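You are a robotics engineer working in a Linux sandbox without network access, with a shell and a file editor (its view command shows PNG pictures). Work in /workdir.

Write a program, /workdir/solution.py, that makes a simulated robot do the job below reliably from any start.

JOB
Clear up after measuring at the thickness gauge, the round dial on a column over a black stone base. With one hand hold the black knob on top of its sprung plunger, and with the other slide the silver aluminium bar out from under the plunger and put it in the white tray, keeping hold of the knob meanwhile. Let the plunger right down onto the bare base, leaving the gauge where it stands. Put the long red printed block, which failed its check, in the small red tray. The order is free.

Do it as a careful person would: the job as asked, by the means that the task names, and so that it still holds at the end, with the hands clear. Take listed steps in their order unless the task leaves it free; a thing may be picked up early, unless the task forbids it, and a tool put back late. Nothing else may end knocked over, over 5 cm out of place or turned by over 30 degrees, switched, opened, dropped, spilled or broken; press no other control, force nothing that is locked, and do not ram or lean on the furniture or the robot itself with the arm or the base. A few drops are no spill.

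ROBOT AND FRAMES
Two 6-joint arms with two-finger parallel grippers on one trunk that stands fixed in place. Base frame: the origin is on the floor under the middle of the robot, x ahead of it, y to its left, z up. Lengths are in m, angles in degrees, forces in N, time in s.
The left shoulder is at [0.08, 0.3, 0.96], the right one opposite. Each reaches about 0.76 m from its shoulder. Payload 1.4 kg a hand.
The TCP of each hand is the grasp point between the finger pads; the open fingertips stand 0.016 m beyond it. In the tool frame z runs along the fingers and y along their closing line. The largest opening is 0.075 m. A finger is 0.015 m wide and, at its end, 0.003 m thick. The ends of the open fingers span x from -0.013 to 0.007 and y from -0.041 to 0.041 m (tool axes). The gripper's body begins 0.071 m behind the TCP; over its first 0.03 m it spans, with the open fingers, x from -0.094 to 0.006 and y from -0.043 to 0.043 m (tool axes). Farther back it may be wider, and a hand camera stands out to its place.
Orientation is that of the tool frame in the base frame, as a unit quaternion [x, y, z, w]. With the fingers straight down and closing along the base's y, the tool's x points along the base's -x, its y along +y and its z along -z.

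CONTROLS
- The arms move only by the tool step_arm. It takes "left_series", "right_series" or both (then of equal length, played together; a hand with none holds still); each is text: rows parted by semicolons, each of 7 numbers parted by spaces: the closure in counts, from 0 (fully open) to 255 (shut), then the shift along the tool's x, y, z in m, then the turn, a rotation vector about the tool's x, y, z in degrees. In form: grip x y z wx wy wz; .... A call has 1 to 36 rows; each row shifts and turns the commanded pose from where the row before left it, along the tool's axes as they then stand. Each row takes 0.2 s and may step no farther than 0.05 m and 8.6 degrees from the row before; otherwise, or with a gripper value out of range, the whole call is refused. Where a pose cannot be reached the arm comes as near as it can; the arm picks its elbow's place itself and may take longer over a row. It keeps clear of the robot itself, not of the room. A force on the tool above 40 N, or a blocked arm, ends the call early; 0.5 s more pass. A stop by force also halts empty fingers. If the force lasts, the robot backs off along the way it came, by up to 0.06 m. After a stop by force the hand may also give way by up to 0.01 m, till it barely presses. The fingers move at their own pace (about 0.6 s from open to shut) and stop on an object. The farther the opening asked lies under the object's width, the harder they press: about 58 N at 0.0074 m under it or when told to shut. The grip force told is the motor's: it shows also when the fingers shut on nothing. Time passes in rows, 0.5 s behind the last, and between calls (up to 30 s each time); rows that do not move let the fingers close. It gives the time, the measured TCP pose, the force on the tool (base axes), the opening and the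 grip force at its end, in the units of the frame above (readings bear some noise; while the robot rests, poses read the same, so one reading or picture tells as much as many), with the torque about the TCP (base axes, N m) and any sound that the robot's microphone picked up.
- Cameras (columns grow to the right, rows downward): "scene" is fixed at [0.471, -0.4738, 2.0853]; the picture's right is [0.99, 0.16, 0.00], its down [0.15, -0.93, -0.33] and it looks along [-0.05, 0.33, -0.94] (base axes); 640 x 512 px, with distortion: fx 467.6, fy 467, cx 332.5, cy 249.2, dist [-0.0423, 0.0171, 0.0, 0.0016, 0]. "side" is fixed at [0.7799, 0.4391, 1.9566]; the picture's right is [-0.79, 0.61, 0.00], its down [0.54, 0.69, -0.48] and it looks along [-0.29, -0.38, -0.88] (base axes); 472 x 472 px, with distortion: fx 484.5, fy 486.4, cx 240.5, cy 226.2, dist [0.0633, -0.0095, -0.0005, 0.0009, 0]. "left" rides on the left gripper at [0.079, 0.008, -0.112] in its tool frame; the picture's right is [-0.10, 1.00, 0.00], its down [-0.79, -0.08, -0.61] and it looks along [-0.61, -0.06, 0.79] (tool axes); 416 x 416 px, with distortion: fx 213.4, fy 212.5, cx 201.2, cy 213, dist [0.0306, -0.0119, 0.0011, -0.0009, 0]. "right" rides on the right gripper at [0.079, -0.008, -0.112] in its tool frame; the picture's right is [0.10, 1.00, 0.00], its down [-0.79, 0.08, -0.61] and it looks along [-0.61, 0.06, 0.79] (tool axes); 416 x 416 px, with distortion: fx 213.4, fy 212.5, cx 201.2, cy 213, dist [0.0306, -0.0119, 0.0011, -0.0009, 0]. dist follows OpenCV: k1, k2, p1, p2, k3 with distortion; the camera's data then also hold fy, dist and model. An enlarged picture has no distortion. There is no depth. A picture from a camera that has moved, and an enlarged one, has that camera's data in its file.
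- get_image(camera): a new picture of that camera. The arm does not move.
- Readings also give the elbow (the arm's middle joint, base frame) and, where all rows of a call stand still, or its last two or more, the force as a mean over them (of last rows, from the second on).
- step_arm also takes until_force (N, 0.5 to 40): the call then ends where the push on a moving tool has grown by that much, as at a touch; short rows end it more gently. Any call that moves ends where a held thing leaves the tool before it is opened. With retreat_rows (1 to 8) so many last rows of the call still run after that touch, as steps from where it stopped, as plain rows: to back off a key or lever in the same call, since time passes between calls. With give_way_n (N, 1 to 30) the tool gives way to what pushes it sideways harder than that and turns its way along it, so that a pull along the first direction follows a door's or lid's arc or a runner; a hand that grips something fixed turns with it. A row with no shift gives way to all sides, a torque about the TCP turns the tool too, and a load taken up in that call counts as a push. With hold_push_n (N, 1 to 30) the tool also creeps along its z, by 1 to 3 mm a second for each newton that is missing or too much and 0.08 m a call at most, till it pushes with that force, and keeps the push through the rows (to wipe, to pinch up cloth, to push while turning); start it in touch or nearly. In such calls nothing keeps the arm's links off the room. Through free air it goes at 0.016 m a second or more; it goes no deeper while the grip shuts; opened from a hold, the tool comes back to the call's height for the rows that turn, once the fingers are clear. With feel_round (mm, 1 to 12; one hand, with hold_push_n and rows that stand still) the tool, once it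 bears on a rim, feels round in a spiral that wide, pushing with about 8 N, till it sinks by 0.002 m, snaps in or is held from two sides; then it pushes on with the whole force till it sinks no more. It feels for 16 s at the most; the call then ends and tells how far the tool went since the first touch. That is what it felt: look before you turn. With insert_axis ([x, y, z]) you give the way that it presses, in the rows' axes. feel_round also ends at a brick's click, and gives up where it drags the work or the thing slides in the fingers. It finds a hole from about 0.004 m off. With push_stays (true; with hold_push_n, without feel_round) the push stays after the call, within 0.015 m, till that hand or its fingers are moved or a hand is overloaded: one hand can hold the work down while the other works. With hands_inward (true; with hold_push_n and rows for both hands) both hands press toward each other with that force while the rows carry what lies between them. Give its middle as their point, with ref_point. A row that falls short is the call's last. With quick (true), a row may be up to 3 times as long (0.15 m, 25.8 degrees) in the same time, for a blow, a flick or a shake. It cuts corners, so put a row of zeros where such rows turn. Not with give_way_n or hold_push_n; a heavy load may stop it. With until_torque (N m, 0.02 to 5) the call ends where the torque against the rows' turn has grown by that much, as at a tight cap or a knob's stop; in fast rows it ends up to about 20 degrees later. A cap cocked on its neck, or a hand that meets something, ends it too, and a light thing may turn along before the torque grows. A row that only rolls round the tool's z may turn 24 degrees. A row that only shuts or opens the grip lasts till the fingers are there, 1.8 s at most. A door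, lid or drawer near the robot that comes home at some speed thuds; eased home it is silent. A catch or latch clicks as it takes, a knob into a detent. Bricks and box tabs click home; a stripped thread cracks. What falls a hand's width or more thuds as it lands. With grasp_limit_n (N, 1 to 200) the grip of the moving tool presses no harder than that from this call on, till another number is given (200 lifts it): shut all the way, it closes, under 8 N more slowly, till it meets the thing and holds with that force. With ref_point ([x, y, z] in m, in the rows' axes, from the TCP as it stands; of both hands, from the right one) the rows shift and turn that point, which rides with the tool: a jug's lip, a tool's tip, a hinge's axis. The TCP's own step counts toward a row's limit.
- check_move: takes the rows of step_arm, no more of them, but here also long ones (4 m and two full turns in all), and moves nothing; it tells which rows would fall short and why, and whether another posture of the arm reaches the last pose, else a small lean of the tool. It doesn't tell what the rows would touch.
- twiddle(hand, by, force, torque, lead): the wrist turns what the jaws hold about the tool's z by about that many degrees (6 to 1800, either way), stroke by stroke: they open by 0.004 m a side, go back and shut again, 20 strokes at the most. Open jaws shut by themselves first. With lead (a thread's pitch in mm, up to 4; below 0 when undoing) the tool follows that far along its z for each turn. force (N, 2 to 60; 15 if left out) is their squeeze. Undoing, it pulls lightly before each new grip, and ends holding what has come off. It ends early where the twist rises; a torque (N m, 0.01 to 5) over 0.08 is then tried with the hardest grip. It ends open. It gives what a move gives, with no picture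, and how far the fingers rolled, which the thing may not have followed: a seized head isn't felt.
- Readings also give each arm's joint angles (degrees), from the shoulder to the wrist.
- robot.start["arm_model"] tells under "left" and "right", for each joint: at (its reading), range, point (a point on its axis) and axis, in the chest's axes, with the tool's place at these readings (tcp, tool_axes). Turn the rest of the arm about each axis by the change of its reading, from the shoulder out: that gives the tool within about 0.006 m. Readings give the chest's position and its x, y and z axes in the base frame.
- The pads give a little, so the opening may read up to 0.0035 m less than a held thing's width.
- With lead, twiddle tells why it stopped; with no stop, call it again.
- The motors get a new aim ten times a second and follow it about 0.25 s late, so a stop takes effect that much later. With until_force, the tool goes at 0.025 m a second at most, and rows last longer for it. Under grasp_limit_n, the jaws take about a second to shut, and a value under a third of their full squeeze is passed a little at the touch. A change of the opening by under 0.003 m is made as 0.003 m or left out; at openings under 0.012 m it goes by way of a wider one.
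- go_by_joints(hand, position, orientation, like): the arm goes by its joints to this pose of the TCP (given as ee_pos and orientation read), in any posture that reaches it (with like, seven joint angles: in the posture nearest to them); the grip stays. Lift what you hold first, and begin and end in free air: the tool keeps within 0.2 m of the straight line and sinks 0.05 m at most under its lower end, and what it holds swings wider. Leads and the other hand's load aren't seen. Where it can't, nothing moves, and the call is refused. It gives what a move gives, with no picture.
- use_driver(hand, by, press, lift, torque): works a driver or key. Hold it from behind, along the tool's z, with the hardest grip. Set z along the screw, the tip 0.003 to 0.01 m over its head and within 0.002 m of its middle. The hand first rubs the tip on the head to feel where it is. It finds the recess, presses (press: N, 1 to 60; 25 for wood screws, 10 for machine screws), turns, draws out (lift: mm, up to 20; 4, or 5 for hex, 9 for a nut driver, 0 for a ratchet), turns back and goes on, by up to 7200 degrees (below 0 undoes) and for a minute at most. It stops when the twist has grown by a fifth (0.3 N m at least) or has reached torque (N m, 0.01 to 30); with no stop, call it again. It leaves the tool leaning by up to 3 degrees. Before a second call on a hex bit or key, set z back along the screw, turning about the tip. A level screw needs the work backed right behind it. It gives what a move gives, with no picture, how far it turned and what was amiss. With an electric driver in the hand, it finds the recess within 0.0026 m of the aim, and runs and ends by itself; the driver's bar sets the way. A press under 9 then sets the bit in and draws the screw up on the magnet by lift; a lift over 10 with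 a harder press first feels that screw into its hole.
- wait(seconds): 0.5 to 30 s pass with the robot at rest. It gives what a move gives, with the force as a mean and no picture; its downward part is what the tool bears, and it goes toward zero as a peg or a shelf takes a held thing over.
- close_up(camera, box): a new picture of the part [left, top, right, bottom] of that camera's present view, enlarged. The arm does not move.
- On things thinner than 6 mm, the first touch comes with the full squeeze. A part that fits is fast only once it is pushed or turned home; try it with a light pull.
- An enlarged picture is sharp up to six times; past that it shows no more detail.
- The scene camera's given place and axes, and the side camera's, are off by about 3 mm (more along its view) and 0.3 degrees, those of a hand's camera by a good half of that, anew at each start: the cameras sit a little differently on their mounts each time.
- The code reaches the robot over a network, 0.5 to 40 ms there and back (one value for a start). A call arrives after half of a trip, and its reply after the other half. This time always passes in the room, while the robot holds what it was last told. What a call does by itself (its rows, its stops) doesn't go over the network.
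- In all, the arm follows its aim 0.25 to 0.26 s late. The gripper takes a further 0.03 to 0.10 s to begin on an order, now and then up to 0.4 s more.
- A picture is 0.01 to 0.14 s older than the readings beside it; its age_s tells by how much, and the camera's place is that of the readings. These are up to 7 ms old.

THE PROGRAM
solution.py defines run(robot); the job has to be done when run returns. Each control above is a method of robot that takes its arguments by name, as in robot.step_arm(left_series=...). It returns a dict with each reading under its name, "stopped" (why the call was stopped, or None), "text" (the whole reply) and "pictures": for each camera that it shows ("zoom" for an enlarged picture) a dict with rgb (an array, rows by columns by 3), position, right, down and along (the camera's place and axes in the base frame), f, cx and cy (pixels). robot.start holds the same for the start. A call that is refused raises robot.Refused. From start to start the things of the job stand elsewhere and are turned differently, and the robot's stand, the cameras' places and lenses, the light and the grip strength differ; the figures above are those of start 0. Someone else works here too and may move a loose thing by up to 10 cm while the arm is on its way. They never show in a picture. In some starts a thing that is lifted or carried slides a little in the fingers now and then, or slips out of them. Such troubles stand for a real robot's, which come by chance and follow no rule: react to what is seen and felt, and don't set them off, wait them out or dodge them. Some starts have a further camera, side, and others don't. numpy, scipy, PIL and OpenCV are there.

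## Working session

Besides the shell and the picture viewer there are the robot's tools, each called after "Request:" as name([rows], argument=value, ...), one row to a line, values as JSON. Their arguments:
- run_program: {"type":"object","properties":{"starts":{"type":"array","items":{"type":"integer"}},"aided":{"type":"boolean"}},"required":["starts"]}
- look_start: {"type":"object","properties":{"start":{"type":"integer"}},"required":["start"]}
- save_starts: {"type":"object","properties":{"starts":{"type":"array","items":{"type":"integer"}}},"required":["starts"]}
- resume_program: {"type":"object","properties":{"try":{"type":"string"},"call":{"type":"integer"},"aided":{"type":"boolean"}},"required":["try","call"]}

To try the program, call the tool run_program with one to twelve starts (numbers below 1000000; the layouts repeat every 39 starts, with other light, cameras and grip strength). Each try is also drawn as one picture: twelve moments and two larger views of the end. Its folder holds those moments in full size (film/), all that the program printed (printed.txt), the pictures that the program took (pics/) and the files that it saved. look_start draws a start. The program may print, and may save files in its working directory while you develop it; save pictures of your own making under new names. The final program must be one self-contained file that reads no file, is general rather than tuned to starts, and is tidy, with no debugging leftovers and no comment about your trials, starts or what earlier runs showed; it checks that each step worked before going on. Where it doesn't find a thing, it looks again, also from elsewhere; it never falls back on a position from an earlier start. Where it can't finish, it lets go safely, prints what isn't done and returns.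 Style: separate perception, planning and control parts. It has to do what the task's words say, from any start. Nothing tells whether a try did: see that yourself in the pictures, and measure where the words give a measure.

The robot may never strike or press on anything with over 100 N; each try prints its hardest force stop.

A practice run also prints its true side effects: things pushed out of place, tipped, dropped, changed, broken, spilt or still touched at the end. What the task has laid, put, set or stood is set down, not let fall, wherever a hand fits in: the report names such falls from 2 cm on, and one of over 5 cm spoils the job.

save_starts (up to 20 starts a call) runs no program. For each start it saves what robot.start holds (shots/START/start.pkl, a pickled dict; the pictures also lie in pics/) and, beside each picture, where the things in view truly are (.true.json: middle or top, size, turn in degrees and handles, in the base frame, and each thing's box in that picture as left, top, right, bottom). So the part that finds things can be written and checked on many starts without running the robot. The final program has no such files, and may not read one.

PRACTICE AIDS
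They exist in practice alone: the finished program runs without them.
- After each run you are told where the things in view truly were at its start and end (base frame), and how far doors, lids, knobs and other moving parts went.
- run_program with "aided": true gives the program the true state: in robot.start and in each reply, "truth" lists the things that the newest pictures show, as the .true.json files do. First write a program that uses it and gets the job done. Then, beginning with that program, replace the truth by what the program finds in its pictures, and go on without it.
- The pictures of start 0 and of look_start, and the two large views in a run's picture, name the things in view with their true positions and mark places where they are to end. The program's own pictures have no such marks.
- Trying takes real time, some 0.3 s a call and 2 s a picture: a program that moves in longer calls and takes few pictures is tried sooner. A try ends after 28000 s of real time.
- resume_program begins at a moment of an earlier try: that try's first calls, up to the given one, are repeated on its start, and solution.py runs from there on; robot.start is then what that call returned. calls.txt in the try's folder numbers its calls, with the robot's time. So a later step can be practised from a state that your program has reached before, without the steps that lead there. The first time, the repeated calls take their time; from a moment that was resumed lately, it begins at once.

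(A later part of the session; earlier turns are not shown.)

```bash
cd /workdir/dev; cat src/30_eyes.py src/50_control.py
```

```text
# ======================================================================================
# Perception: where the hands and the things truly are
# ======================================================================================

ERROR_SPREAD = np.array([0.7, 0.7, 0.5, 3.0, 1.8, 1.8] + [0.0035] * 3 + [0.6] * 3)
ERROR_DRIFT = np.array([0.3, 0.3, 0.3, 0.8, 0.9, 0.7] + [0.0025] * 3 + [0.4] * 3)
FIRM_SEAT = np.array([0.0015, 0.0004, 0.0015, 0.5, 2, 0.5])    # play of a held thing, in the tool's axes
LOOSE_SEAT = np.array([0.008, 0.0005, 0.008, 0.7, 5, 0.7])
SLIPS = ((0, 0), (-10, 0), (10, 0), (-20, 0), (20, 0), (0, 0.018), (0, -0.018))     # its tilts and slides
LIKELY, SURE, CERTAIN = 0.4, 0.5, 0.62     # shares of a thing's edges that a picture bears out


class Calibration:
    """A Kalman filter over the errors of one arm, which drift as its posture changes. In the first
    posture, q, the shift of the arm makes up for what the joints' offsets do to the TCP."""

    def __init__(self, side, q):
        self.arm, self.posture = Arm(side), q
        ties = np.eye(12)
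        ties[6:9, :6] = -self.slopes(q)[:3, :6]
        self.covariance = ties @ np.diag(ERROR_SPREAD ** 2) @ ties.T
        self.mount = None          # correction of the camera's place, in the tool frame

    def slopes(self, q):
        """How the tool shifts and turns with each error."""
        here = self.arm.tool(q)
        others = (Arm(self.arm.side, self.arm.errors + step) for step in np.diag(0.01 * ERROR_SPREAD))
        return np.array([np.concatenate(difference(here, arm.tool(q))) for arm in others]).T / (0.01 * ERROR_SPREAD)

    def doubt(self, q):
        """Six shifts and turns by which the tool may be off in this posture."""
        travelled = np.linalg.norm(q - self.posture)
        self.covariance = self.covariance + np.diag(ERROR_DRIFT ** 2) * min(0.06 + travelled / 60, 1.5)
        self.posture, slopes = q, self.slopes(q)
        return np.linalg.cholesky(slopes @ self.covariance @ slopes.T)

    def learn(self, true_pose, doubt, remaining):
        """Takes in a measured pose of the tool, and the covariance that remains of the doubt."""
        gain = self.covariance @ self.slopes(self.posture).T @ np.linalg.inv(doubt @ doubt.T)
        for _ in range(4):
            miss = np.concatenate(difference(self.arm.tool(self.posture), true_pose))
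            self.arm = Arm(self.arm.side, self.arm.errors + gain @ miss)
        self.covariance = self.covariance - gain @ doubt @ (np.eye(6) - remaining) @ (gain @ doubt).T


def plunger_on(T, height):
    """The plunger of a gauge, with its foot at a height over the base."""
    return PLUNGER.at(T @ standing(PLUNGER_X, 0, 0, STONE + height))


def gauge_with_parts(T):
    """The gauge as after measuring: the bar lies across the base, under the plunger."""
    return [GAUGE.at(T), plunger_on(T, BAR.size[2]), BAR.at(T @ standing(PLUNGER_X + 0.003, 0, 90, STONE))]


def own_freedoms(things, spread):
    """How things may lie other than thought. The first stands on the bench; the others lie on
    or in it, and go along with it."""
    groups = []
    for k, thing in enumerate(things[1:], 1):
        along, across = thing.pose[:3, 0], thing.pose[:3, 1]
        if thing.name == "plunger":
            groups.append(Freedoms([k], thing.middle, np.r_[2 * spread * Z, 0, 0, 0]))
        elif things[0].name == "gauge":
            groups.append(Freedoms([k], thing.middle, [np.r_[6 * spread * along, 0, 0, 0],
                                                       np.r_[spread / 2 * across, 0, 0, 0], np.r_[0, 0, 0, 2 * Z]]))
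        else:
            groups.append(floating([k], thing.middle, 2 * spread, 1500 * spread))
    return groups + [sliding(range(len(things)), things[0].middle, spread, 500 * spread)]


class Eyes:
    """Keeps the poses of the things, by name, and brings them up to date from pictures."""

    def __init__(self, rig):
        self.rig, self.things = rig, {}
        self.doubted = set()       # names of the things that may have gone from their poses
        self.homes = {}            # of the trays that have been slid: where they stood
        self.bench = None          # pose of the bench's front edge
        self.overhead = [camera for camera in ("scene", "side") if camera in rig.robot.start["pictures"]]

    def __getitem__(self, kind):
        return self.things[kind.name]

    def knows(self, kind):
        return kind.name in self.things

    def trusts(self, kind):
        return self.knows(kind) and kind.name not in self.doubted

    def keep(self, *things):
        self.things.update({thing.name: thing for thing in things})
        self.doubted -= {thing.name for thing in things}

    def doubt(self, kind):
        self.doubted.add(kind.name)

    def forget(self, kind):
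        self.things.pop(kind.name, None)

    def others(self, *kinds):
        return [thing for name, thing in self.things.items() if name not in [kind.name for kind in kinds]]

    def gauge_parts(self):
        return [GAUGE, PLUNGER] + [BAR] * (self.knows(BAR) and is_over(self[BAR], self[GAUGE]))

    def placed(self, picture, camera):
        """Puts a hand's camera where it truly is, for a picture that has it where it is read."""
        hand = self.rig.hands.get(camera)
        if hand:
            mount = pose() if hand.calibration.mount is None else hand.calibration.mount
            picture.move(hand.pose @ mount @ inverse(hand.read_pose))
        return picture

    def frame(self, camera, points, margin):
        """The part of a camera's view that holds the points, with a margin round them."""
        whole = Picture(self.rig.robot.start["pictures"][camera])
        if camera in self.rig.hands:
            hand = self.rig.hands[camera]
            whole.move(hand.read_pose @ inverse(hand.first_pose))
        if points is None:
            return [0, 0, *whole.size.tolist()]
        uv = self.placed(whole, camera).project(points)
        span = np.ptp(uv, axis=0) + 2 * margin * whole.f / max(np.median(whole.depth(points)), 0.1)
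        size = whole.size * np.clip((span / whole.size).max(), 0.2, 1)
        corner = np.clip((uv.min(0) + uv.max(0) - size) / 2, 0, whole.size - size)
        return np.concatenate([corner, corner + size]).astype(int).tolist()

    def picture(self, camera, points=None, margin=0.0):
        """A close-up of some points, or the whole view, with what the robot covers in it marked."""
        reply = self.rig.robot.close_up(camera=camera, box=self.frame(camera, points, margin))
        picture = self.placed(Picture(reply["pictures"]["zoom"]), camera)
        for side, hand in self.rig.hands.items():
            for finger in (-1, 1):
                points = apply(hand.pose, finger_points(FINGER, hand.opening, finger))
                if (picture.depth(points) > 0.02).all():
                    picture.fill(picture.covered, points)
            body = carried(hand.pose, PALM) if side == camera else hand.spheres() + (0, 0, 0, 0.008)
            for *centre, radius in body[picture.depth(body[:, :3]) > 0.04]:
                column, row = picture.project(np.array(centre)).astype(int).tolist()
                cv2.circle(picture.covered, (column, row), int(radius * picture.f / picture.depth(centre)), 1, -1)
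        picture.covered = cv2.dilate(picture.covered, np.ones((7, 7), np.uint8))
        return picture

    def blockers(self, things):
        return self.others(*things) + [hand.held for hand in self.rig.hands.values() if hand.load]

    def exposed(self, camera, thing):
        """Whether a fixed camera has a thing in view, past the robot."""
        whole, corners = Picture(self.rig.robot.start["pictures"][camera]), thing.corners()
        spheres = np.vstack([hand.spheres() for hand in self.rig.hands.values()])
        spans = np.linalg.norm(whole.project(corners)[:, None] - whole.project(spheres[:, :3]), axis=2)
        free = (spans > (spheres[:, 3] + 0.01) * whole.f / whole.depth(spheres[:, :3])).all(1)
        return (free & whole.shows(corners)).mean() > 0.8

    def examine(self, camera, guess):
        """Fits a thing in a close-up. Gives it, back on the bench, with its parts, and how sure that is."""
        things = gauge_with_parts(guess.pose) if guess.name == GAUGE.name else [guess]
        picture = self.picture(camera, np.vstack([thing.corners() for thing in things]), 0.034)
        errors = (0.005, 2.0) if camera in self.rig.hands else (0.004, 0.15)
        freedoms = own_freedoms(things, 0.008) + [floating(range(len(things)), picture.eye, *errors)]
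        fit = Fit(picture, things, freedoms, self.blockers(things)).solved()
        first = fit.things[0]
        place = picture.on_level(picture.project(first.middle), guess.middle[2])
        levelled = standing(*place[:2], yaw_of(first.pose), guess.pose[2, 3]) @ inverse(first.pose)
        sure = fit.support[0] * min(fit.seen[0] / 60, colour_share(picture, first) / 0.6, 1)
        if guess.name == BLOCK.name and sure > SURE:
            hollow = Fit(picture, [RED_TRAY.at(first.pose)], [floating([0], first.middle, 0.004, 2)]).solved()
            sure *= hollow.support[0] < SURE
        return [thing.at(levelled @ thing.pose) for thing in fit.things], sure

    def search(self, kind, camera):
        """Looks for a thing all over the bench."""
        best, surest = None, SURE
        taken = [other.middle[:2] for other in self.others(kind, PLUNGER) if self.trusts(other)]
        for guess in candidates(self.picture(camera), kind, 8):
            if all(np.linalg.norm(guess.middle[:2] - place) > 0.03 for place in taken):
                things, sure = self.examine(camera, guess)
                if sure > surest:
                    best, surest = things, sure
                if surest > CERTAIN:
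                    break
        if best:
            self.keep(*best)
        return bool(best)

    def find(self, kind):
        """Checks from above that a thing is where it was, else searches for it. A thing that the
        robot covers is taken to have stayed, unless it is in doubt."""
        if self.knows(kind):
            for camera in self.overhead:
                if self.exposed(camera, self[kind]):
                    things, sure = self.examine(camera, self[kind])
                    if sure > SURE:
                        if not self.trusts(kind) or apart(things[0].pose, self[kind].pose)[0] > 0.015:
                            self.keep(*things)
                        return True
                    self.doubt(kind)
        return self.trusts(kind) or any(self.search(kind, camera) for camera in self.overhead)

    def measure_mount(self, hand):
        """Finds from the open fingers how the hand's camera sits."""
        fingers = FINGERS.at(hand.pose)
        picture = self.picture(hand.side, apply(hand.pose, np.vstack([wire.points for wire in FINGERS.solids])), 0.005)
        picture.covered[:] = 0
        fit = Fit(picture, [fingers], [floating([0], picture.eye, 0.0012, 0.12)]).solved()
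        if fit.score > LIKELY:
            hand.calibration.mount = inverse(fit.things[0].pose) @ hand.pose

    def measure_load(self, hand, picture):
        """Finds how the load sits in the fingers; it may have slid or tipped in them."""
        here, held = hand.pose, hand.held
        pad, across = apply(here, PAD), here[:3, 1]
        firm, loose = (Freedoms([0], pad, np.kron(np.eye(2), here[:3, :3].T) * play[:, None])
                       for play in (FIRM_SEAT, LOOSE_SEAT))
        fit = likeliest(picture, [held], firm, self.others())
        if fit.support[0] < 0.78:
            guesses = [held.at(shifted(swivel(pad, tilt, across) @ held.pose, slide * np.cross(across, Z)))
                       for tilt, slide in SLIPS]
            slipped = likeliest(picture, guesses, loose, self.others())
            if slipped.support[0] > SURE and slipped.evidence > fit.evidence + 8:
                fit = slipped
        if fit.support[0] > LIKELY:
            hand.load = held.at(inverse(here) @ fit.things[0].pose)

    def look(self, hand, *kinds, spread=0.002):
        """Measures with the hand's camera where the hand truly is beside these things, how they
        lie, and how its load sits. Gives those of them that the picture bears out."""
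        if hand.calibration.mount is None and hand.opening > OPEN - 0.001:
            self.measure_mount(hand)
        things, load = [self[kind] for kind in kinds], [hand.held] if hand.load else []
        here, doubt = hand.pose, hand.calibration.doubt(hand.joints)
        freedoms = own_freedoms(things, spread) + [Freedoms(range(len(things)), here[:3, 3], doubt.T)]
        margin = 0.01 + 2 * np.linalg.norm(doubt[:3], axis=1).max()
        picture = self.picture(hand.side, np.vstack([thing.corners() for thing in things + load]), margin)
        if load:
            self.measure_load(hand, picture)
        fit = Fit(picture, things, freedoms, self.blockers(things)).solved()
        if fit.seen[0] < 30 or fit.support[0] < LIKELY or colour_share(picture, fit.things[0], load) < 0.5:
            return []
        error = freedoms[-1].motion(fit.amounts[-6:])
        hand.calibration.learn(inverse(error) @ here, doubt, np.linalg.inv(fit.certainty)[-6:, -6:])
        seen = [k for k in range(len(things)) if fit.support[k] > LIKELY]
        self.keep(*(fit.things[k].at(inverse(error) @ fit.things[k].pose) for k in seen))
        return [kinds[k] for k in seen]

    def look_inside(self, hand, kind, tray):
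        """Whether the hand's camera finds a thing at a tray, where it may also lean on the rim."""
        flat = self[kind].resting(BENCH + TRAY_FLOOR)
        lean = np.degrees(np.arcsin(np.minimum((tray.size[2] - TRAY_FLOOR) / kind.size[:2], 0.55)))
        poses = [flat] + [flat.tipped(axis, sign * angle) for axis, angle in zip((Y, X), lean) for sign in (-1, 1)]
        guesses = [thing.at(thing.pose @ pose(place=slide * X)) for thing in poses for slide in (0, -0.015, 0.015)]
        picture = self.picture(hand.side, self[tray].corners(), 0.025)
        fit = likeliest(picture, guesses, floating([0], flat.middle, 0.005, 5), self.others(kind))
        if fit.support[0] > SURE and fit.evidence > 8:
            self.keep(fit.things[0])
            return True
        self.doubt(kind)
        return False
# ======================================================================================
# Control: moving the arms and working the fingers
# ======================================================================================

ROWS_PER_CALL = 36
TRAVEL, CARRY, SLOW = 0.04, 0.025, 0.01                        # paces, in m a row
CREEP = 0.006                                                  # m between two readings
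FRICTION_LAG = np.array([0.1, 0.55, 0.25, 0.2, 0.15, 0.15])    # degrees that a joint trails by
MOST_SAG = 3.0                                                 # degrees; bounds the push when blocked
FINE_STEPS = np.array([0.5, 0.2, 0.4, 0.6, 0.6, 0.6])          # the shoulder sticks: spare it
OFFSET_PACE = 0.8                                              # degrees a row; see Hand.paced
READING_WEIGHTS = np.diag([1 / 0.0001] * 3 + [1 / 0.07] * 3)


class Setback(Exception):
    """A step did not work out."""


class OutOfReach(Setback):
    """A thing cannot be got into its tray where that stands."""


def strictness(T, along, across, up, angle=1.5):
    """Weights for missing a pose, from what may be missed along the hand's heading, along its
    closing line and upward (m), and in angle (degrees)."""
    axes = np.array([np.cross(T[:3, 1], Z) / along, T[:3, 1] / across, Z / up])
    return np.block([[axes, np.zeros((3, 3))], [np.zeros((3, 3)), np.eye(3) / angle]])


class Hand:
    """One arm with its gripper. Poses are true ones, as far as the calibration knows them."""

    def __init__(self, rig, side):
        self.rig, self.side = rig, side
        self.nominal = Arm(side)
        self.read()
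        self.first_pose = self.read_pose
        self.calibration = Calibration(side, self.joints)
        self.closure, self.load = 0, None                      # load: a thing, in the tool frame
        self.restart()

    def read(self):
        readings = self.rig.readings
        rotation = Rotation.from_quat(readings[self.side + "_orientation"]).as_matrix()
        self.read_pose = pose(rotation, readings[self.side + "_ee_pos"])
        rounded = np.delete(readings[self.side + "_joint angles"], 2)
        self.joints = self.nominal.nudged(rounded, self.read_pose, READING_WEIGHTS, np.full(6, 0.1))
        self.opening = readings[self.side + "_grip_width"]

    def restart(self):
        """Takes the place where the arm stands for the one that it was told."""
        self.aim, self.order, self.sag, self.way = self.read_pose, self.joints, np.zeros(6), np.zeros(6)

    @property
    def arm(self):
        return self.calibration.arm

    @property
    def pose(self):
        return self.arm.tool(self.joints)

    @property
    def held(self):
        return self.load.at(self.pose @ self.load.pose)

    def shape(self):
        """Spheres round the hand and its load, in the tool frame."""
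        spheres = hand_spheres(self.opening)
        return np.vstack([spheres, as_spheres(self.load.edges(Z, 0.008)[0])]) if self.load else spheres

    def spheres(self):
        return self.arm.spheres(self.joints, self.shape())

    def send(self, aims, **options):
        rows = []
        for aim in aims:
            step, self.aim = inverse(self.aim) @ aim, aim
            spin = np.degrees(Rotation.from_matrix(step[:3, :3]).as_rotvec())
            rows.append("%d %.5f %.5f %.5f %.3f %.3f %.3f" % (self.closure, *step[:3, 3], *spin))
        for first in range(0, len(rows), ROWS_PER_CALL):
            series = {self.side + "_series": ";".join(rows[first:first + ROWS_PER_CALL])}
            stopped = self.rig.step(**series, **options)
            if stopped:
                self.restart()
                raise Setback(f"the {self.side} arm was stopped: {stopped}")

    def paced(self, postures):
        """Puts in further postures where the offsets between links and motors change quickly, as
        they do near a stretched elbow: they follow slowly, and till then the tool is astray."""
        postures = [self.joints, *postures]
        changes = np.abs(np.diff([self.arm.link_angles(q) - q for q in postures], axis=0)).max(1)
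        return np.vstack([np.linspace(a, b, int(change / OFFSET_PACE) + 2)[1:]
                          for a, b, change in zip(postures, postures[1:], changes)])

    def follow(self, postures):
        """Goes through postures. Each joint is told to go farther than it is meant to, by its
        friction and by what it has been seen to sag."""
        orders, last = [], self.joints
        for q in self.paced(postures):
            turning = np.abs(q - last) > 0.1
            self.way, last = np.where(turning, np.sign(q - last), self.way), np.where(turning, q, last)
            orders.append(np.clip(q + self.sag + FRICTION_LAG * self.way, JOINT_LOW, JOINT_HIGH))
        orders, self.order = [(self.order + orders[0]) / 2] + orders, orders[-1]
        self.send([self.nominal.tool(order) for order in orders])
        seen = self.order - self.joints - FRICTION_LAG * self.way
        self.sag = np.clip(self.sag + 0.7 * (seen - self.sag), -MOST_SAG, MOST_SAG)

    def move(self, path, pace):
        if path is None:
            raise Setback(f"the {self.side} arm has no free way")
        self.follow(eased(self.arm, path, pace))

    def glide(self, goal, pace=SLOW):
        self.move(straight_path(self.arm, self.joints, goal), pace)

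    def miss(self, goal, weights):
        return np.abs(weights @ np.concatenate(difference(self.pose, goal))).max()

    def settle(self, goal, weights, tries=8):
        """Corrects the pose in small steps until it is within the weights of the goal."""
        for _ in range(tries):
            if self.miss(goal, weights) <= 1:
                break
            self.follow([self.arm.nudged(self.joints, goal, weights, FINE_STEPS)])

    def creep(self, goal, weights, tries=4):
        """Goes straight to a goal in short steps, each of which makes up for the last one's miss."""
        distance, angle = apart(self.pose, goal)
        path = straight_path(self.arm, self.joints, goal, round(max(distance / CREEP, angle / 3, 1)))
        if path is None:
            raise Setback(f"the {self.side} arm does not reach that far")
        for last, q in zip(path, path[1:]):
            self.follow([self.arm.nudged(self.joints + q - last, self.arm.tool(q), weights, FINE_STEPS)])
        self.settle(goal, weights, tries)

    def relax(self, sag):
        """Stops pushing on what blocks the arm, given the sag that it had while it was free."""
        self.sag = sag
        self.follow([self.joints])

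    def open(self, opening=OPEN):
        self.closure, self.load = int(round(255 * (1 - min(opening / OPEN, 1)))), None
        self.send([self.aim] * 2)

    def shut(self, force):
        self.closure = 255
        self.send([self.aim] * 3, grasp_limit_n=force)

    def grips(self, width, slack=0.004):
        return self.closure == 255 and -0.005 < self.opening - width < slack


class Rig:
    """The robot with its latest readings."""

    def __init__(self, robot):
        self.robot, self.readings = robot, robot.start
        self.hands = {side: Hand(self, side) for side in ("left", "right")}

    def other(self, hand):
        return self.hands["left" if hand.side == "right" else "right"]

    def note(self, readings):
        self.readings = readings
        for hand in self.hands.values():
            hand.read()

    def wait(self, seconds):
        self.note(self.robot.wait(seconds=seconds))

    def step(self, **arguments):
        """Calls step_arm; gives why it was stopped, if it was."""
        try:
            self.note(self.robot.step_arm(**arguments))
        except self.robot.Refused as refusal:
            return str(refusal)
        return self.readings["stopped"]
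```

```bash
cd /workdir/dev; cat src/40_paths.py src/25_search.py; cat hooks.py; cat dbg.py; cat lay.py; cat p1.py; cat p3.py
```

```text
# ======================================================================================
# Planning: free space and paths
# ======================================================================================

REST = np.array([0, -15, 110, 55, 90, 0.0])
# In the frame of the bench's front edge: the bench, and the room behind the strip that is worked
# on, which is left to small parts and to machines.
WORK_STRIP = 0.29
FURNITURE = Thing("furniture", None, (3, 3, 0), [Box((0, 1), (-1.2, 1.2), (-BENCH, 0))])
BACK_OF_BENCH = Thing("back of the bench", None, (3, 3, 0), [
    Box((WORK_STRIP, 1), (-1.2, 1.2), (0, 0.045)), Box((0.4, 1), (-1.2, 1.2), (0, 0.5))])


class Space:
    """What an arm has to keep clear of: the bench, things, and the other arm. The pose of the
    bench's front edge may still be unknown."""

    def __init__(self, things, bench, other=None):
        self.things, self.bench = things, bench
        self.fixed = [] if bench is None else [FURNITURE.at(bench), BACK_OF_BENCH.at(bench)]
        self.other = None if other is None else other[other[:, 3] > 0]

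    def including(self, thing):
        return Space(self.things + [thing], self.bench, self.other)

    def gaps(self, spheres):
        centres, radii = spheres[:, :3], spheres[:, 3]
        gaps = np.min([thing.distance(centres) for thing in self.fixed] or [centres[:, 2] - BENCH], axis=0)
        for thing in self.things:
            near = np.linalg.norm(centres - thing.middle, axis=1) < np.linalg.norm(thing.size) / 2 + 0.1
            if near.any():
                gaps[near] = np.minimum(gaps[near], thing.distance(centres[near]))
        if self.other is not None:
            spans = np.linalg.norm(centres[:, None] - self.other[:, :3], axis=2) - self.other[:, 3]
            gaps = np.minimum(gaps, spans.min(1))
        return gaps - radii

    def clearance(self, arm, q, hand):
        """The least distance of the arm from anything, its own upper links included."""
        spheres = arm.spheres(q, hand)
        own, links = spheres[:len(hand)], spheres[len(hand):len(hand) + 11]
        spans = np.linalg.norm(own[:, None, :3] - links[:, :3], axis=2) - links[:, 3] - own[:, 3:]
        return min(self.gaps(np.vstack([own, spheres[len(hand) + 3:]])).min(), spans.min() + 0.03)


def passable(arm, ends, hand, space, margin):
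    """A test for the postures on a way: they keep the margin, or less where they are near an
    end that itself lies closer to things."""
    gaps = [(arm.tool(q), space.clearance(arm, q, hand)) for q in ends]

    def allowed(q):
        if joint_room(q) < min(1.5, *map(joint_room, ends)):
            return False
        T = arm.tool(q)
        least = min(margin, *(0.7 * gap - 0.001 + 0.12 * apart(T, end)[0] for end, gap in gaps))
        return space.clearance(arm, q, hand) >= least

    return allowed


def find_path(arm, start, goal, hand, space, margin=0.03):
    """Corner points of a free path in joint space, or None."""
    allowed = passable(arm, (start, goal), hand, space, margin)

    def free(a, b):
        count = int(np.abs((b - a) * (1, 1, 1, 0.6, 0.5, 0.3)).max() / 1.5) + 2
        shares = np.linspace(0, 1, count + 1)[1:-1]
        return all(allowed(a + (b - a) * share) for share in shares[np.argsort(np.abs(shares - 0.5))])

    def length(*corners):
        return sum(np.linalg.norm((b - a) * (1, 1, 1, 0.5, 0.4, 0.25)) for a, b in zip(corners, corners[1:]))

    if free(start, goal):
        return [start, goal]
    random = np.random.default_rng(0)
    vias = [REST]
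    for _ in range(400):
        share = np.clip(random.uniform(-0.3, 1.3), 0, 1)
        scatter = random.standard_normal(6) * (15, 20, 20, 20, 15, 15) * random.random()
        vias.append(np.clip(start + (goal - start) * share + scatter, JOINT_LOW + 4, JOINT_HIGH - 4))
    first, last = [], []
    for via in sorted(filter(allowed, vias), key=lambda via: length(start, via, goal))[:120]:
        onward, back = free(via, goal), free(start, via)
        if onward and back:
            return [start, via, goal]
        first += [via] * back
        last += [via] * onward
    for a, b in sorted(itertools.product(first, last), key=lambda pair: length(start, *pair, goal))[:80]:
        if free(a, b):
            return [start, a, b, goal]
    return None


def low_path(arm, start, goal, hand, space, margin=0.012):
    """A path on which the TCP goes straight, arching no higher than it has to, or None."""
    allowed = passable(arm, (start, goal), hand, space, margin)
    a, b = arm.tool(start)[:3, 3], arm.tool(goal)[:3, 3]
    shares = np.linspace(0, 1, int(np.abs(goal - start).max() / 2) + 8)[1:-1]
    for arch in (0, 0.01, 0.02, 0.035, 0.06):
        path = [arm.joints(pose(arm.tool(start + (goal - start) * share)[:3, :3],
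                                a + (b - a) * share + arch * np.sin(np.pi * share) ** 0.6 * Z)) for share in shares]
        if all(map(allowed, path)):
            return [start, *path, goal]
    return None


def straight_path(arm, start, goal, steps=8):
    """A path on which the tool goes straight to a pose, or None."""
    first = arm.tool(start)
    path = [arm.joints(between(first, goal, share)) for share in np.linspace(0, 1, steps + 1)[1:]]
    return [start, *path] if min(map(joint_room, path)) > min(0, joint_room(start) - 1) else None


def way_out(arm, start, hand, space):
    """A short path that leads from among the things, upward if nothing is in the way."""
    T = arm.tool(start)
    back = np.cross(Z, T[:3, 1])

    def room(path):
        return sum(min(space.clearance(arm, q, hand), 0.015) for q in path)

    shifts = (0.035 * Z, 0.035 * Z + 0.012 * back, -0.05 * T[:3, 2], 0.05 * back + 0.005 * Z)
    paths = [straight_path(arm, start, shifted(T, shift)) for shift in shifts]
    swings = ((0, -4, 0, 0, 0, 0), (-5, -1, 0, 0, 0, 0), (5, -1, 0, 0, 0, 0), (0, -11, 17, -6, 0, 0))
    paths += [list(np.linspace(start, start + swing, 9)) for swing in swings]
    return max(filter(None, paths), key=room)


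def eased(arm, path, pace):
    """Postures along a path, at most pace (m) apart at the tool, starting and ending softly."""
    fine = np.vstack([np.linspace(a, b, int(np.abs(b - a).max() / 3) + 1, endpoint=False)
                      for a, b in zip(path, path[1:])] + [path[-1]])
    poses = [arm.tool(q) for q in fine]
    spans = np.array(list(itertools.starmap(apart, zip(poses, poses[1:])))) / (pace, 170 * pace)
    spans = np.maximum(spans.max(1), np.abs(np.diff(fine, axis=0)).max(1) / (250 * pace))
    effort = np.concatenate([[0], np.cumsum(spans + 1e-6)])
    for count in itertools.count(1):
        speed = np.minimum(np.minimum(np.arange(count) + 1, count - np.arange(count)) / 3, 1)
        if speed.sum() >= effort[-1]:
            marks = np.cumsum(speed) / speed.sum() * effort[-1]
            return np.array([np.interp(marks, effort, angles) for angles in fine.T]).T


# ======================================================================================
# Perception: where in a picture a thing may be
# ======================================================================================

MAP_CORNER, MAP_CELLS, MAP_STEP = np.array([0.2, -0.96]), (360, 850), 0.002
SEARCH_RADIUS = 0.82               # from the nearer shoulder


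def likeness(rgb, colour):
    """How well each pixel goes with a colour, from 0 to 1. Glare may lighten black and red."""
    r, g, b = np.moveaxis(rgb.astype(np.float32) + 6, -1, 0)
    if colour == "red":
        return np.clip(((r - g - np.abs(g - b)) / (r + g) - 0.04) / 0.08, 0, 1)
    lightness = (r + g + b) / np.percentile(r + g + b, 70)
    greyness = np.clip((np.minimum(np.minimum(r, g), b) / np.maximum(np.maximum(r, g), b) - 0.55) / 0.15, 0, 1)
    return greyness * (np.clip(1.5 - lightness, 0.5, 1) if colour == "black" else np.clip(lightness / 0.2 - 1, 0, 1))


def colour_share(picture, thing, in_front=()):
    """How well the middle of a thing's place in a picture goes with its colour."""
    mask = np.zeros_like(picture.covered)
    picture.fill(mask, thing.middle + 0.8 * (thing.corners() - thing.middle))
    for other in in_front:
        picture.fill(mask, other.corners(), 0)
    mask = (mask > 0) & (picture.covered == 0)
    return likeness(picture.rgb, thing.colour)[mask].mean() if mask.any() else 0.0


def rectangles(picture, thing, height, count):
    """Poses on the bench at which the picture shows the thing's footprint at the given height."""
    cells = np.dstack(np.meshgrid(*map(np.arange, MAP_CELLS)))
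    ground = np.dstack([MAP_CORNER + MAP_STEP * cells, np.full(cells.shape[:2], BENCH + height)])
    uv = picture.project(ground)
    visible = picture.shows(ground.reshape(-1, 3)).reshape(cells.shape[:2])
    view = Picture(dict(rgb=sample(picture.rgb, uv), position=Z, right=X, down=Y, along=Z, f=1, cx=0, cy=0))
    field = view.edge_field(1.5) * visible[..., None]
    half = thing.size[:2] / 2
    coloured = sample(likeness(picture.rgb, thing.colour), uv) * visible
    weight = np.minimum(cv2.blur(coloured, (int(2 * half[1] / MAP_STEP),) * 2) / 0.7, 1)
    weight *= np.hypot(ground[..., 0] - 0.08, np.abs(ground[..., 1]) - 0.3) < SEARCH_RADIUS

    outline = along_outline(*half, 0.003, 0, MAP_STEP)
    reach = int(np.hypot(*half) / MAP_STEP) + 2
    best, best_yaw = np.zeros_like(coloured), np.zeros_like(coloured)
    for yaw in np.arange(-90, 90, 90 / int(reach * 0.6)):
        points, directions = (part @ turn(Z, yaw).T for part in np.hsplit(outline, 2))
        column, row = np.round(points[:, :2] / MAP_STEP + reach).astype(int).T
        angle = 2 * np.arctan2(directions[:, 0], -directions[:, 1])
        kernel = np.zeros((2 * reach + 1, 2 * reach + 1, 2), np.float32)
        np.add.at(kernel, (row, column), np.stack([np.cos(angle), np.sin(angle)], 1) / len(outline))
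        match = sum(cv2.filter2D(field[..., k], -1, kernel[..., k]) for k in (0, 1))
        best_yaw[match > best] = yaw
        best = np.maximum(best, match)

    best *= weight
    found = []
    while len(found) < count and best.max() > 0.08:
        row, column = np.unravel_index(best.argmax(), best.shape)
        found.append(standing(*ground[row, column, :2], best_yaw[row, column]))
        cv2.circle(best, (int(column), int(row)), 4, 0, -1)
    return found


def candidates(picture, thing, count):
    """The likeliest few places of a thing on the bench."""
    rated = []
    for T in rectangles(picture, thing, min(thing.size[2], STONE), 80):
        fit = Fit(picture, [thing.at(T)], [sliding([0], T[:3, 3], 0.005, 3)])
        fit = fit.refined(fit.amounts, (1.5, 1.0))
        rated.append((fit.score * min(colour_share(picture, fit.things[0]) / 0.7, 1), fit.things[0]))
    best = []
    for _, found in sorted(rated, key=lambda pair: -pair[0]):
        if all(apart(found.pose, other.pose)[0] > 0.025 for other in best):
            best.append(found)
    return best[:count]




# ---------------- dev hooks
import pickle,time,traceback
np.set_printoptions(precision=4,suppress=True,linewidth=200)
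_L={'follow':[],'fits':[],'pic':None,'n':0,'rig':None,'truth':None}
_F=open('log.txt','w');_print=print
def print(*a,**k):
    k.pop('file',None);_print(*a,file=_F,**k);_F.flush()
def _wrap(cls,name,after=None,before=None):
    old=getattr(cls,name)
    def new(self,*a,**k):
        if before: before(self,*a,**k)
        r=old(self,*a,**k)
        if after: after(self,r,*a,**k)
        return r
    setattr(cls,name,new)
def _t(): return '%6.1f'%_L['rig'].readings['t']
def _nm(a): return ','.join(getattr(x,'name',getattr(x,'side','')) for x in a if hasattr(x,'name') or hasattr(x,'side'))
class _Px:
    def __init__(s,r): s._r=r
    def __getattr__(s,n): return getattr(s._r,n)
    def close_up(s,**k):
        r=s._r.close_up(**k);t=r.get('truth')
        if isinstance(t,dict): t=t.get('things',t)
        _L['truth']=t;_L['cam']=k['camera'];return r
def _rig(self,r,robot): _L['rig']=self;self.robot=_Px(robot)
_wrap(Rig,'__init__',_rig)
def _step(self,r,**k):
    ex=[f'{a}: {b}' for a,b in self.readings.items() if a=='stopped' and b or 'reach' in a or 'sound' in a or 'hear' in a]
    if r or ex: print(_t(),'  !!',r,ex)
_wrap(Rig,'step',_step)
def _fol(self,r,post):
    _L['follow'].append((self.side,_L['rig'].readings['t'],np.array(post),self.joints,self.way,self.sag.copy(),self.order,self.closure,_L['rig'].readings[self.side+'_contact_force']))
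_wrap(Hand,'follow',_fol)
def _set0(self,*a,**k): _L['n']=len(_L['follow']);_L['m']=difference(self.pose,a[0])[0]
def _set(self,r,goal,w,*a,**k):
    if len(_L['follow'])>_L['n']: print(_t(),'   settle',self.side[0],len(_L['follow'])-_L['n'],np.round(1000*_L['m'],1),'->',np.round(1000*difference(self.pose,goal)[0],1),'%.1f'%self.miss(goal,w))
_wrap(Hand,'settle',_set,_set0)
def _cr0(self,goal,*a,**k): _L['c']=(len(_L['follow']),self.pose[:3,3],goal)
def _cr(self,r,goal,*a,**k):
    n,p,g=_L['c'];d=g[:3,3]-p;d/=np.linalg.norm(d)+1e-9;P=np.array([self.arm.tool(f[3])[:3,3]-p for f in _L['follow'][n:]]);off=P-np.outer(P@d,d)
    print(_t(),'   creep',self.side[0],len(P),'len %.0f'%(1000*np.linalg.norm(g[:3,3]-p)),'off',np.round(1000*np.linalg.norm(off,axis=1),1),'F',_L['rig'].readings[self.side+'_contact_force'])
_wrap(Hand,'creep',_cr,_cr0)
def _grip(self,r,*a): print(_t(),'   grip',self.side[0],a,'%.1f'%(1000*self.opening),_L['rig'].readings[self.side+'_grip_force'])
_wrap(Hand,'shut',_grip)
def _sol(self,r,*a):
    if _L.get('mute'): return
    p=self.picture;_L['last']=r
    uv=r.linearised(r.amounts,4)[0]
    im=p.rgb[:,:,::-1].copy();im[p.covered>0]=(im[p.covered>0]*0.8+np.array([50,20,0])).astype(np.uint8)
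    for u,v in uv: cv2.circle(im,(int(u*16),int(v*16)),10,(0,255,0),-1,cv2.LINE_AA,4)
    for h in _L['rig'].hands.values():
        if h.load and _L['cam']==h.side:
            for u,v in Fit(p,[h.held],[],r.things).linearised(np.zeros(0),4)[0]: cv2.circle(im,(int(u*16),int(v*16)),10,(0,200,255),-1,cv2.LINE_AA,4)
    k=len(_L['fits']);cv2.putText(im,f'{k} {_t()} {r.things[0].name} {r.support[0]:.2f}',(4,16),0,0.55,(255,0,255),2)
    cv2.imwrite(f'fit{k:03d}.jpg',im)
    _L['fits'].append(dict(t=_L['rig'].readings['t'],rgb=cv2.imencode('.png',p.rgb)[1],cov=cv2.imencode('.png',p.covered)[1],eye=p.eye,axes=p.axes,f=p.f,centre=p.centre,start=[(t.name,t.pose) for t in self.start],end=[(t.name,t.pose) for t in r.things],fr=[(g.members,g.pivot,g.twists) for g in self.freedoms],bl=[(t.name,t.pose) for t in self.blockers],support=r.support,seen=r.seen,truth=_L['truth'],cam=_L['cam'],hands={n:(h.pose,h.read_pose,h.joints,h.opening) for n,h in _L['rig'].hands.items()}))
_wrap(Fit,'solved',_sol)
_lik=likeliest
def likeliest(*a):
    _L['mute']=True;r=_lik(*a);_L['mute']=False;_L.setdefault('lik',[]).append(r);return r
def _ml0(self,hand,p): _L['h0']=hand.held;_L['lik']=[]
def _ml(self,r,hand,p):
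    a,b=_L['h0'],hand.held;T=hand.pose;ax=np.array([np.cross(T[:3,1],Z),T[:3,1],Z])
    print(_t(),'   load',' '.join('%.2f/%d'%(F.support[0],F.seen[0]) for F in _L['lik']),np.round(1000*ax@(b.middle-a.middle),1),'%.1f'%apart(a.pose,b.pose)[1])
_wrap(Eyes,'measure_load',_ml,_ml0)
def _li(self,r,hand,kind,tray):
    F=_L['lik'][-1];_sol(F,F);print(_t(),f'  inside#{len(_L["fits"])-1}',r,'%.2f/%d'%(F.support[0],F.seen[0]),np.round(F.things[0].middle,3))
_wrap(Eyes,'look_inside',_li)
def _lk0(self,hand,*a,**k): _L['p0']=hand.pose
def _lk(self,r,hand,*kinds,**k):
    F=_L['last'];sh,sp=difference(_L['p0'],hand.pose)
    print(_t(),f'  look#{len(_L["fits"])-1}',hand.side[0],_nm(kinds),len(r),np.round(F.support,2),F.seen,'corr',np.round(sh*1000,1),np.round(sp,1),'own',np.round(F.amounts[:-6],1))
_wrap(Eyes,'look',_lk,_lk0)
def _ex(self,r,cam,g): print(_t(),f'  examine#{len(_L["fits"])-1}',cam,g.name,'%.2f'%r[1],np.round(r[0][0].middle,3),'%.0f'%yaw_of(r[0][0].pose),np.round(_L['last'].support,2))
_wrap(Eyes,'examine',_ex)
def _mm(self,r,hand): print(_t(),'  mount',hand.side,'%.2f'%_L['last'].score,None if hand.calibration.mount is None else np.round(1000*hand.calibration.mount[:3,3],1))
_wrap(Eyes,'measure_mount',_mm)
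for _n in [n for n in vars(Worker) if not n.startswith('_') and n not in('space','travel','look','check_load','run','fallen','check_knob','plunger_rest','withdraw','choose_end')]:
    _wrap(Worker,_n,None,(lambda n:lambda self,*a,**k:print(_t(),n,self.hand.side[0],_nm(a)))(_n))
_rp=Job.report
def _rep(self,what,sb):
    if sb: _print('NOT DONE',what,sb)
    return _rp(self,what,sb)
Job.report=_rep
def _wf(name,show):
    old=globals()[name]
    def new(*a,**k):
        r=old(*a,**k)
        if r is not None and (type(r) is not tuple or r[0] is not None): print(_t(),'   plan',name,show(r))
        return r
    globals()[name]=new
_g=lambda g:'w%.0f o%.0f hp%s x%.0f'%(g.width*1e3,g.opening*1e3,np.round(heading_and_pitch(g.tool)),1e3*apply(g.tool,PAD)[0])
_wf('choose_grasp',_g);_wf('end_grasp',lambda r:_g(r[0])+' c%.1f'%r[1])
_si=Setback.__init__
def _sb(self,*a): print(_t(),'SETBACK',*a);_print(_t(),str(a[0])[:90]);Exception.__init__(self,*a)
Setback.__init__=_sb
_run=run
def run(robot):
    t=time.time()
    try: _run(robot)
    except Exception as e: traceback.print_exc(file=_F);_print('CRASH',repr(e))
    finally:
        pickle.dump({k:_L[k] for k in('follow','fits')},open('log.pkl','wb'));print('real %.0f s, cpu %.0f'%(time.time()-t,time.process_time()))
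import sys,json,glob,pickle,time,os
import numpy as np,cv2
np.set_printoptions(precision=4,suppress=True,linewidth=170)
def source(upto='99'):
    return ''.join(open(f).read() for f in sorted(glob.glob('/workdir/dev/src/*.py')) if os.path.basename(f)[:2]<=upto)
exec(compile(source(),'solution_src','exec'),globals())
def loadpic(f):
    f=f.rsplit('.',1)[0] if f.endswith(('.png','.json')) else f
    d=json.load(open(f+'.json'));d['rgb']=cv2.imread(f+'.png')[:,:,::-1].copy();return Picture(d)
def draw(pic,things,blockers=(),scale=2,im=None,col=(0,255,0)):
    if im is None:
        im=pic.rgb[:,:,::-1].copy();im[pic.covered>0]=(im[pic.covered>0]*0.7+np.array([70,30,0])).astype(np.uint8)
        im=cv2.resize(im,None,fx=scale,fy=scale,interpolation=cv2.INTER_CUBIC)
    if things:
        uv=Fit(pic,things,[],blockers).linearised(np.zeros(0),4)[0]
        for u,v in (uv+0.5)*scale-0.5: cv2.circle(im,(int(round(u*16)),int(round(v*16))),int(8*scale),col,-1,cv2.LINE_AA,4)
    return im
def grid(ims,cols,out,size=None):
    if size: ims=[cv2.resize(i,None,fx=size/max(i.shape[:2]),fy=size/max(i.shape[:2]),interpolation=cv2.INTER_AREA) for i in ims]
    h=max(i.shape[0] for i in ims);w=max(i.shape[1] for i in ims)
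    ims=[np.pad(i,((0,h-i.shape[0]),(0,w-i.shape[1]),(0,0))) for i in ims]
    while len(ims)%cols: ims.append(np.zeros_like(ims[0]))
    cv2.imwrite(out,np.vstack([np.hstack(ims[i:i+cols]) for i in range(0,len(ims),cols)]))
def shot_truth(s):
    T={}
    for f in glob.glob(f'/workdir/shots/{s%39}/pics/*.true.json'):
        for t in json.load(open(f))['things']: T[t['name']]=t
    return T
def true_things(T):
    b=T['profile offcut'];k=T['thickness gauge lifting knob'];yaw=b['yaw']+90
    g=np.array(k['centre'])-turn(Z,yaw)@[PLUNGER_X,0,0] if 'thickness gauge' not in T else T['thickness gauge']['centre']
    G=standing(g[0],g[1],yaw)
    o={'gauge':GAUGE.at(G),'plunger':PLUNGER.at(G@pose(place=(PLUNGER_X,0,STONE+k['now']))),'bar':BAR.at(standing(*b['centre'][:2],b['yaw'],b['foot_top_z'][0]))}
    for n,th,dy in(('flake tray',WHITE_TRAY,90),('rough printed block',BLOCK,90),('red parts tray',RED_TRAY,0)):
        o[th.name]=th.at(standing(*T[n]['centre'][:2],T[n]['yaw']+dy))
    return o
KINDS={k.name:k for k in(GAUGE,PLUNGER,BAR,BLOCK,WHITE_TRAY,RED_TRAY,FINGERS)}
def runlog(n):
    d=sorted(glob.glob('/workdir/runs/'+n+'*'))[-1];return pickle.load(open(d+'/log.pkl','rb'))
def fitpic(e):
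    p=Picture(dict(rgb=cv2.imdecode(e['rgb'],1),position=e['eye'],right=e['axes'][0],down=e['axes'][1],along=e['axes'][2],f=e['f'],cx=e['centre'][0]+.5,cy=e['centre'][1]+.5));p.covered=cv2.imdecode(e['cov'],0);return p
th_=lambda l:[KINDS[n].at(T) for n,T in l]
def gam(im,g=0.6): return (255*(im/255.)**g).astype(np.uint8)
TN={'gauge':'thickness gauge','plunger':'thickness gauge lifting knob','bar':'profile offcut','white tray':'flake tray','block':'rough printed block','red tray':'red parts tray'}
def tru(e,name):
    for t in e['truth'] or []:
        if t['name']==TN[name]: return t
def refit(e,sub={}):
    g=lambda l:[sub.get(n,KINDS.get(n)).at(T) for n,T in l]
    return Fit(fitpic(e),g(e['start']),[Freedoms(*f) for f in e['fr']],g(e['bl'])).solved()
from dbg import *
L,R=Arm('left'),Arm('right')
def pr(A,t): 
    d=t.pose[:2,3]-A.root[:2];h=np.degrees(np.arctan2(d[1],d[0]));return 'r%.3f h%4.0f m%4.0f'%(np.linalg.norm(d),h,(yaw_of(t.pose)-h+90)%180-90)
for s in range(39):
    o=true_things(shot_truth(s));g=o['gauge'].pose;b=o['bar']
    end=b.at(shifted(b.pose,-0.06*b.pose[:3,0]))
    print('%2d'%s,'G %.3f %6.3f %3.0f'%(*g[:2,3],yaw_of(g)),'|knob R',pr(R,o['plunger'])[:6],'L',pr(L,o['plunger'])[:6],'|end L',pr(L,end),'|W',pr(L,o['white tray']),'|B',pr(R,o['block']),'|T',pr(R,o['red tray']))
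from cal1 import *
def setup(s):
    o=true_things(shot_truth(s));bench=o['gauge'].pose@pose(place=(-0.08,0,0))
    return o,lambda *n:Space([v for k,v in o.items() if k not in n],bench)
R,L=arms['right'],arms['left']
def blk(o,sp):
    out=''
    g=choose_grasp(R,o['block'],o['red tray'],sp('block'))
    if not g: return 'blk NONE'+' '*44
    ld=gripped(o["block"],o["block"].pose@g.tool,g);b,c=placement(R,ld,g.width,o['red tray'],sp('block'))
    out+='c%4.1f '%c+'w%2.0f sk%3.0f p%3.0f x%3.0f room %2.0f'%(g.width*1000,(heading_and_pitch(g.tool)[0]+45)%90-45,heading_and_pitch(g.tool)[1],1000*apply(g.tool,PAD)[0],joint_room(R.joints(o['block'].pose@g.tool)))
    if c>AWKWARD:
        T,c=stopover(R,ld,o['red tray'],sp('block'),o['block'].middle);return out+' STOP %.1f %s '%(c,T is not None and np.round(T[:2,3],2))
    T=o['red tray'].pose@b.release@inverse(ld.pose)
    return out+' > p%3.0f room %2.0f fall %2.0f'%(heading_and_pitch(T)[1],joint_room(R.joints(T)),1000*(BLOCK.at(b.release).middle[2]-0.0155))
if __name__=='__main__':
  for s in range(int(sys.argv[1]),39,2):
    o,sp=setup(s);t=time.time();out=f'{s:2d} '+blk(o,sp)
    k,c=knob_grasp(R,o['plunger'],sp('plunger'));out+=' | knob %.1f'%c
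    bar=o['bar'];Tk=o['plunger'].pose@k;o['plunger']=o['plunger'].at(shifted(o['plunger'].pose,0.012*Z));spb=sp('bar');S=R.spheres(R.joints(Tk),hand_spheres(.022));spb.other=S[S[:,3]>0]
    for _ in range(3):
        g,c=end_grasp(L,bar,spb)
        if not g: out+=' | bar NONE';break
        T=bar.pose@g.tool;ld=gripped(bar,T)
        out+=' | c%.1f sk%3.0f p%2.0f in%3.0f room %2.0f'%(c,(heading_and_pitch(g.tool)[0]+45)%90-45,heading_and_pitch(g.tool)[1],60-abs(apply(g.tool,PAD)[0]*1000),joint_room(L.joints(T)))
        bar=ld.at(T@ld.pose);sh=last_rest(bar,o['gauge'],T)
        if np.linalg.norm(sh)<0.012: break
        bar=bar.at(shifted(bar.pose,sh))
    if g:
        b,c=placement(L,ld,0.02,o['white tray'],spb)
        if b: T=o['white tray'].pose@b.release@inverse(ld.pose)
        out+=' NO PLACE' if b is None else ' > c%.1f p%2.0f room %2.0f fall %2.0f'%(c,heading_and_pitch(T)[1],joint_room(L.joints(T)),1000*(BAR.at(b.release).middle[2]-0.013))
    print(out,'%.1fs'%(time.time()-t))
from p1 import *
for s in map(int,sys.argv[1:]):
    o,sp=setup(s);t=time.time()
    T=o['red tray']
    if choose_grasp(R,o['block'],T,sp('block')) is None:
        loads=sorted(grasps(R,o['block'],sp('block')),key=lambda w:w[0]);print(s,'grasps',[(round(c,1),g.width,*np.round(heading_and_pitch(g.tool))) for c,g,l in loads[:4]],len(loads))
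        if loads:
            goal,c=cheapest(tray_places(R,T,T.pose,loads[:24],sp('red tray')),lambda G:wall_grasp(R,T,G,sp('red tray'))[1]/4,1.5)
            if goal is not None:
                g,c2=wall_grasp(R,T,goal,sp('red tray'));print('  red',c,difference(T.pose,goal),'pinch %.1f'%c2,heading_and_pitch(g.tool),g.opening,R.joints(T.pose@g.tool),'%.0fs'%(time.time()-t))
                o['red tray']=T.at(goal);print('  ',blk(o,sp))
    W=o['white tray'];rest=sp('bar','white tray');t=time.time()
    dr=lambda W:extraction(L,o['bar'],o['gauge'],rest.including(W))
    c,g,ld=dr(W)
    if not g: print(s,'no bar');continue
    far=W.at(shifted(W.pose,0.012*turn(Z,L.heading_to(W.middle))[:,0]));pc=placement(L,ld,.02,far,rest.including(far))[1]
    print(s,'bar %.1f place %.1f'%(c,pc),np.round(heading_and_pitch(g.tool)),'%.0f'%(1000*apply(g.tool,PAD)[0]))
    if pc>HANDY:
        goal,c2=cheapest(tray_places(L,W,W.pose,[(0,g,ld)],sp('white tray')),lambda G:dr(W.at(G))[0]-c+min(wall_grasp(A,W,G,sp('white tray'))[1] for A in(L,R))/4,1.5)
        if goal is not None:
            print('  white %.1f'%c2,difference(W.pose,goal),[wall_grasp(A,W,goal,sp('white tray'))[1] for A in(L,R)],[wall_grasp(A,W.at(goal),W.pose,sp('white tray'))[1] for A in(L,R)],'%.0fs'%(time.time()-t))
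            c,g,ld=dr(W.at(goal));b,pc=placement(L,ld,.02,W.at(goal),rest.including(W.at(goal)));print('  bar %.1f place %.1f fall %.0f'%(c,pc,1000*(BAR.at(b.release).middle[2]-0.013)))
```

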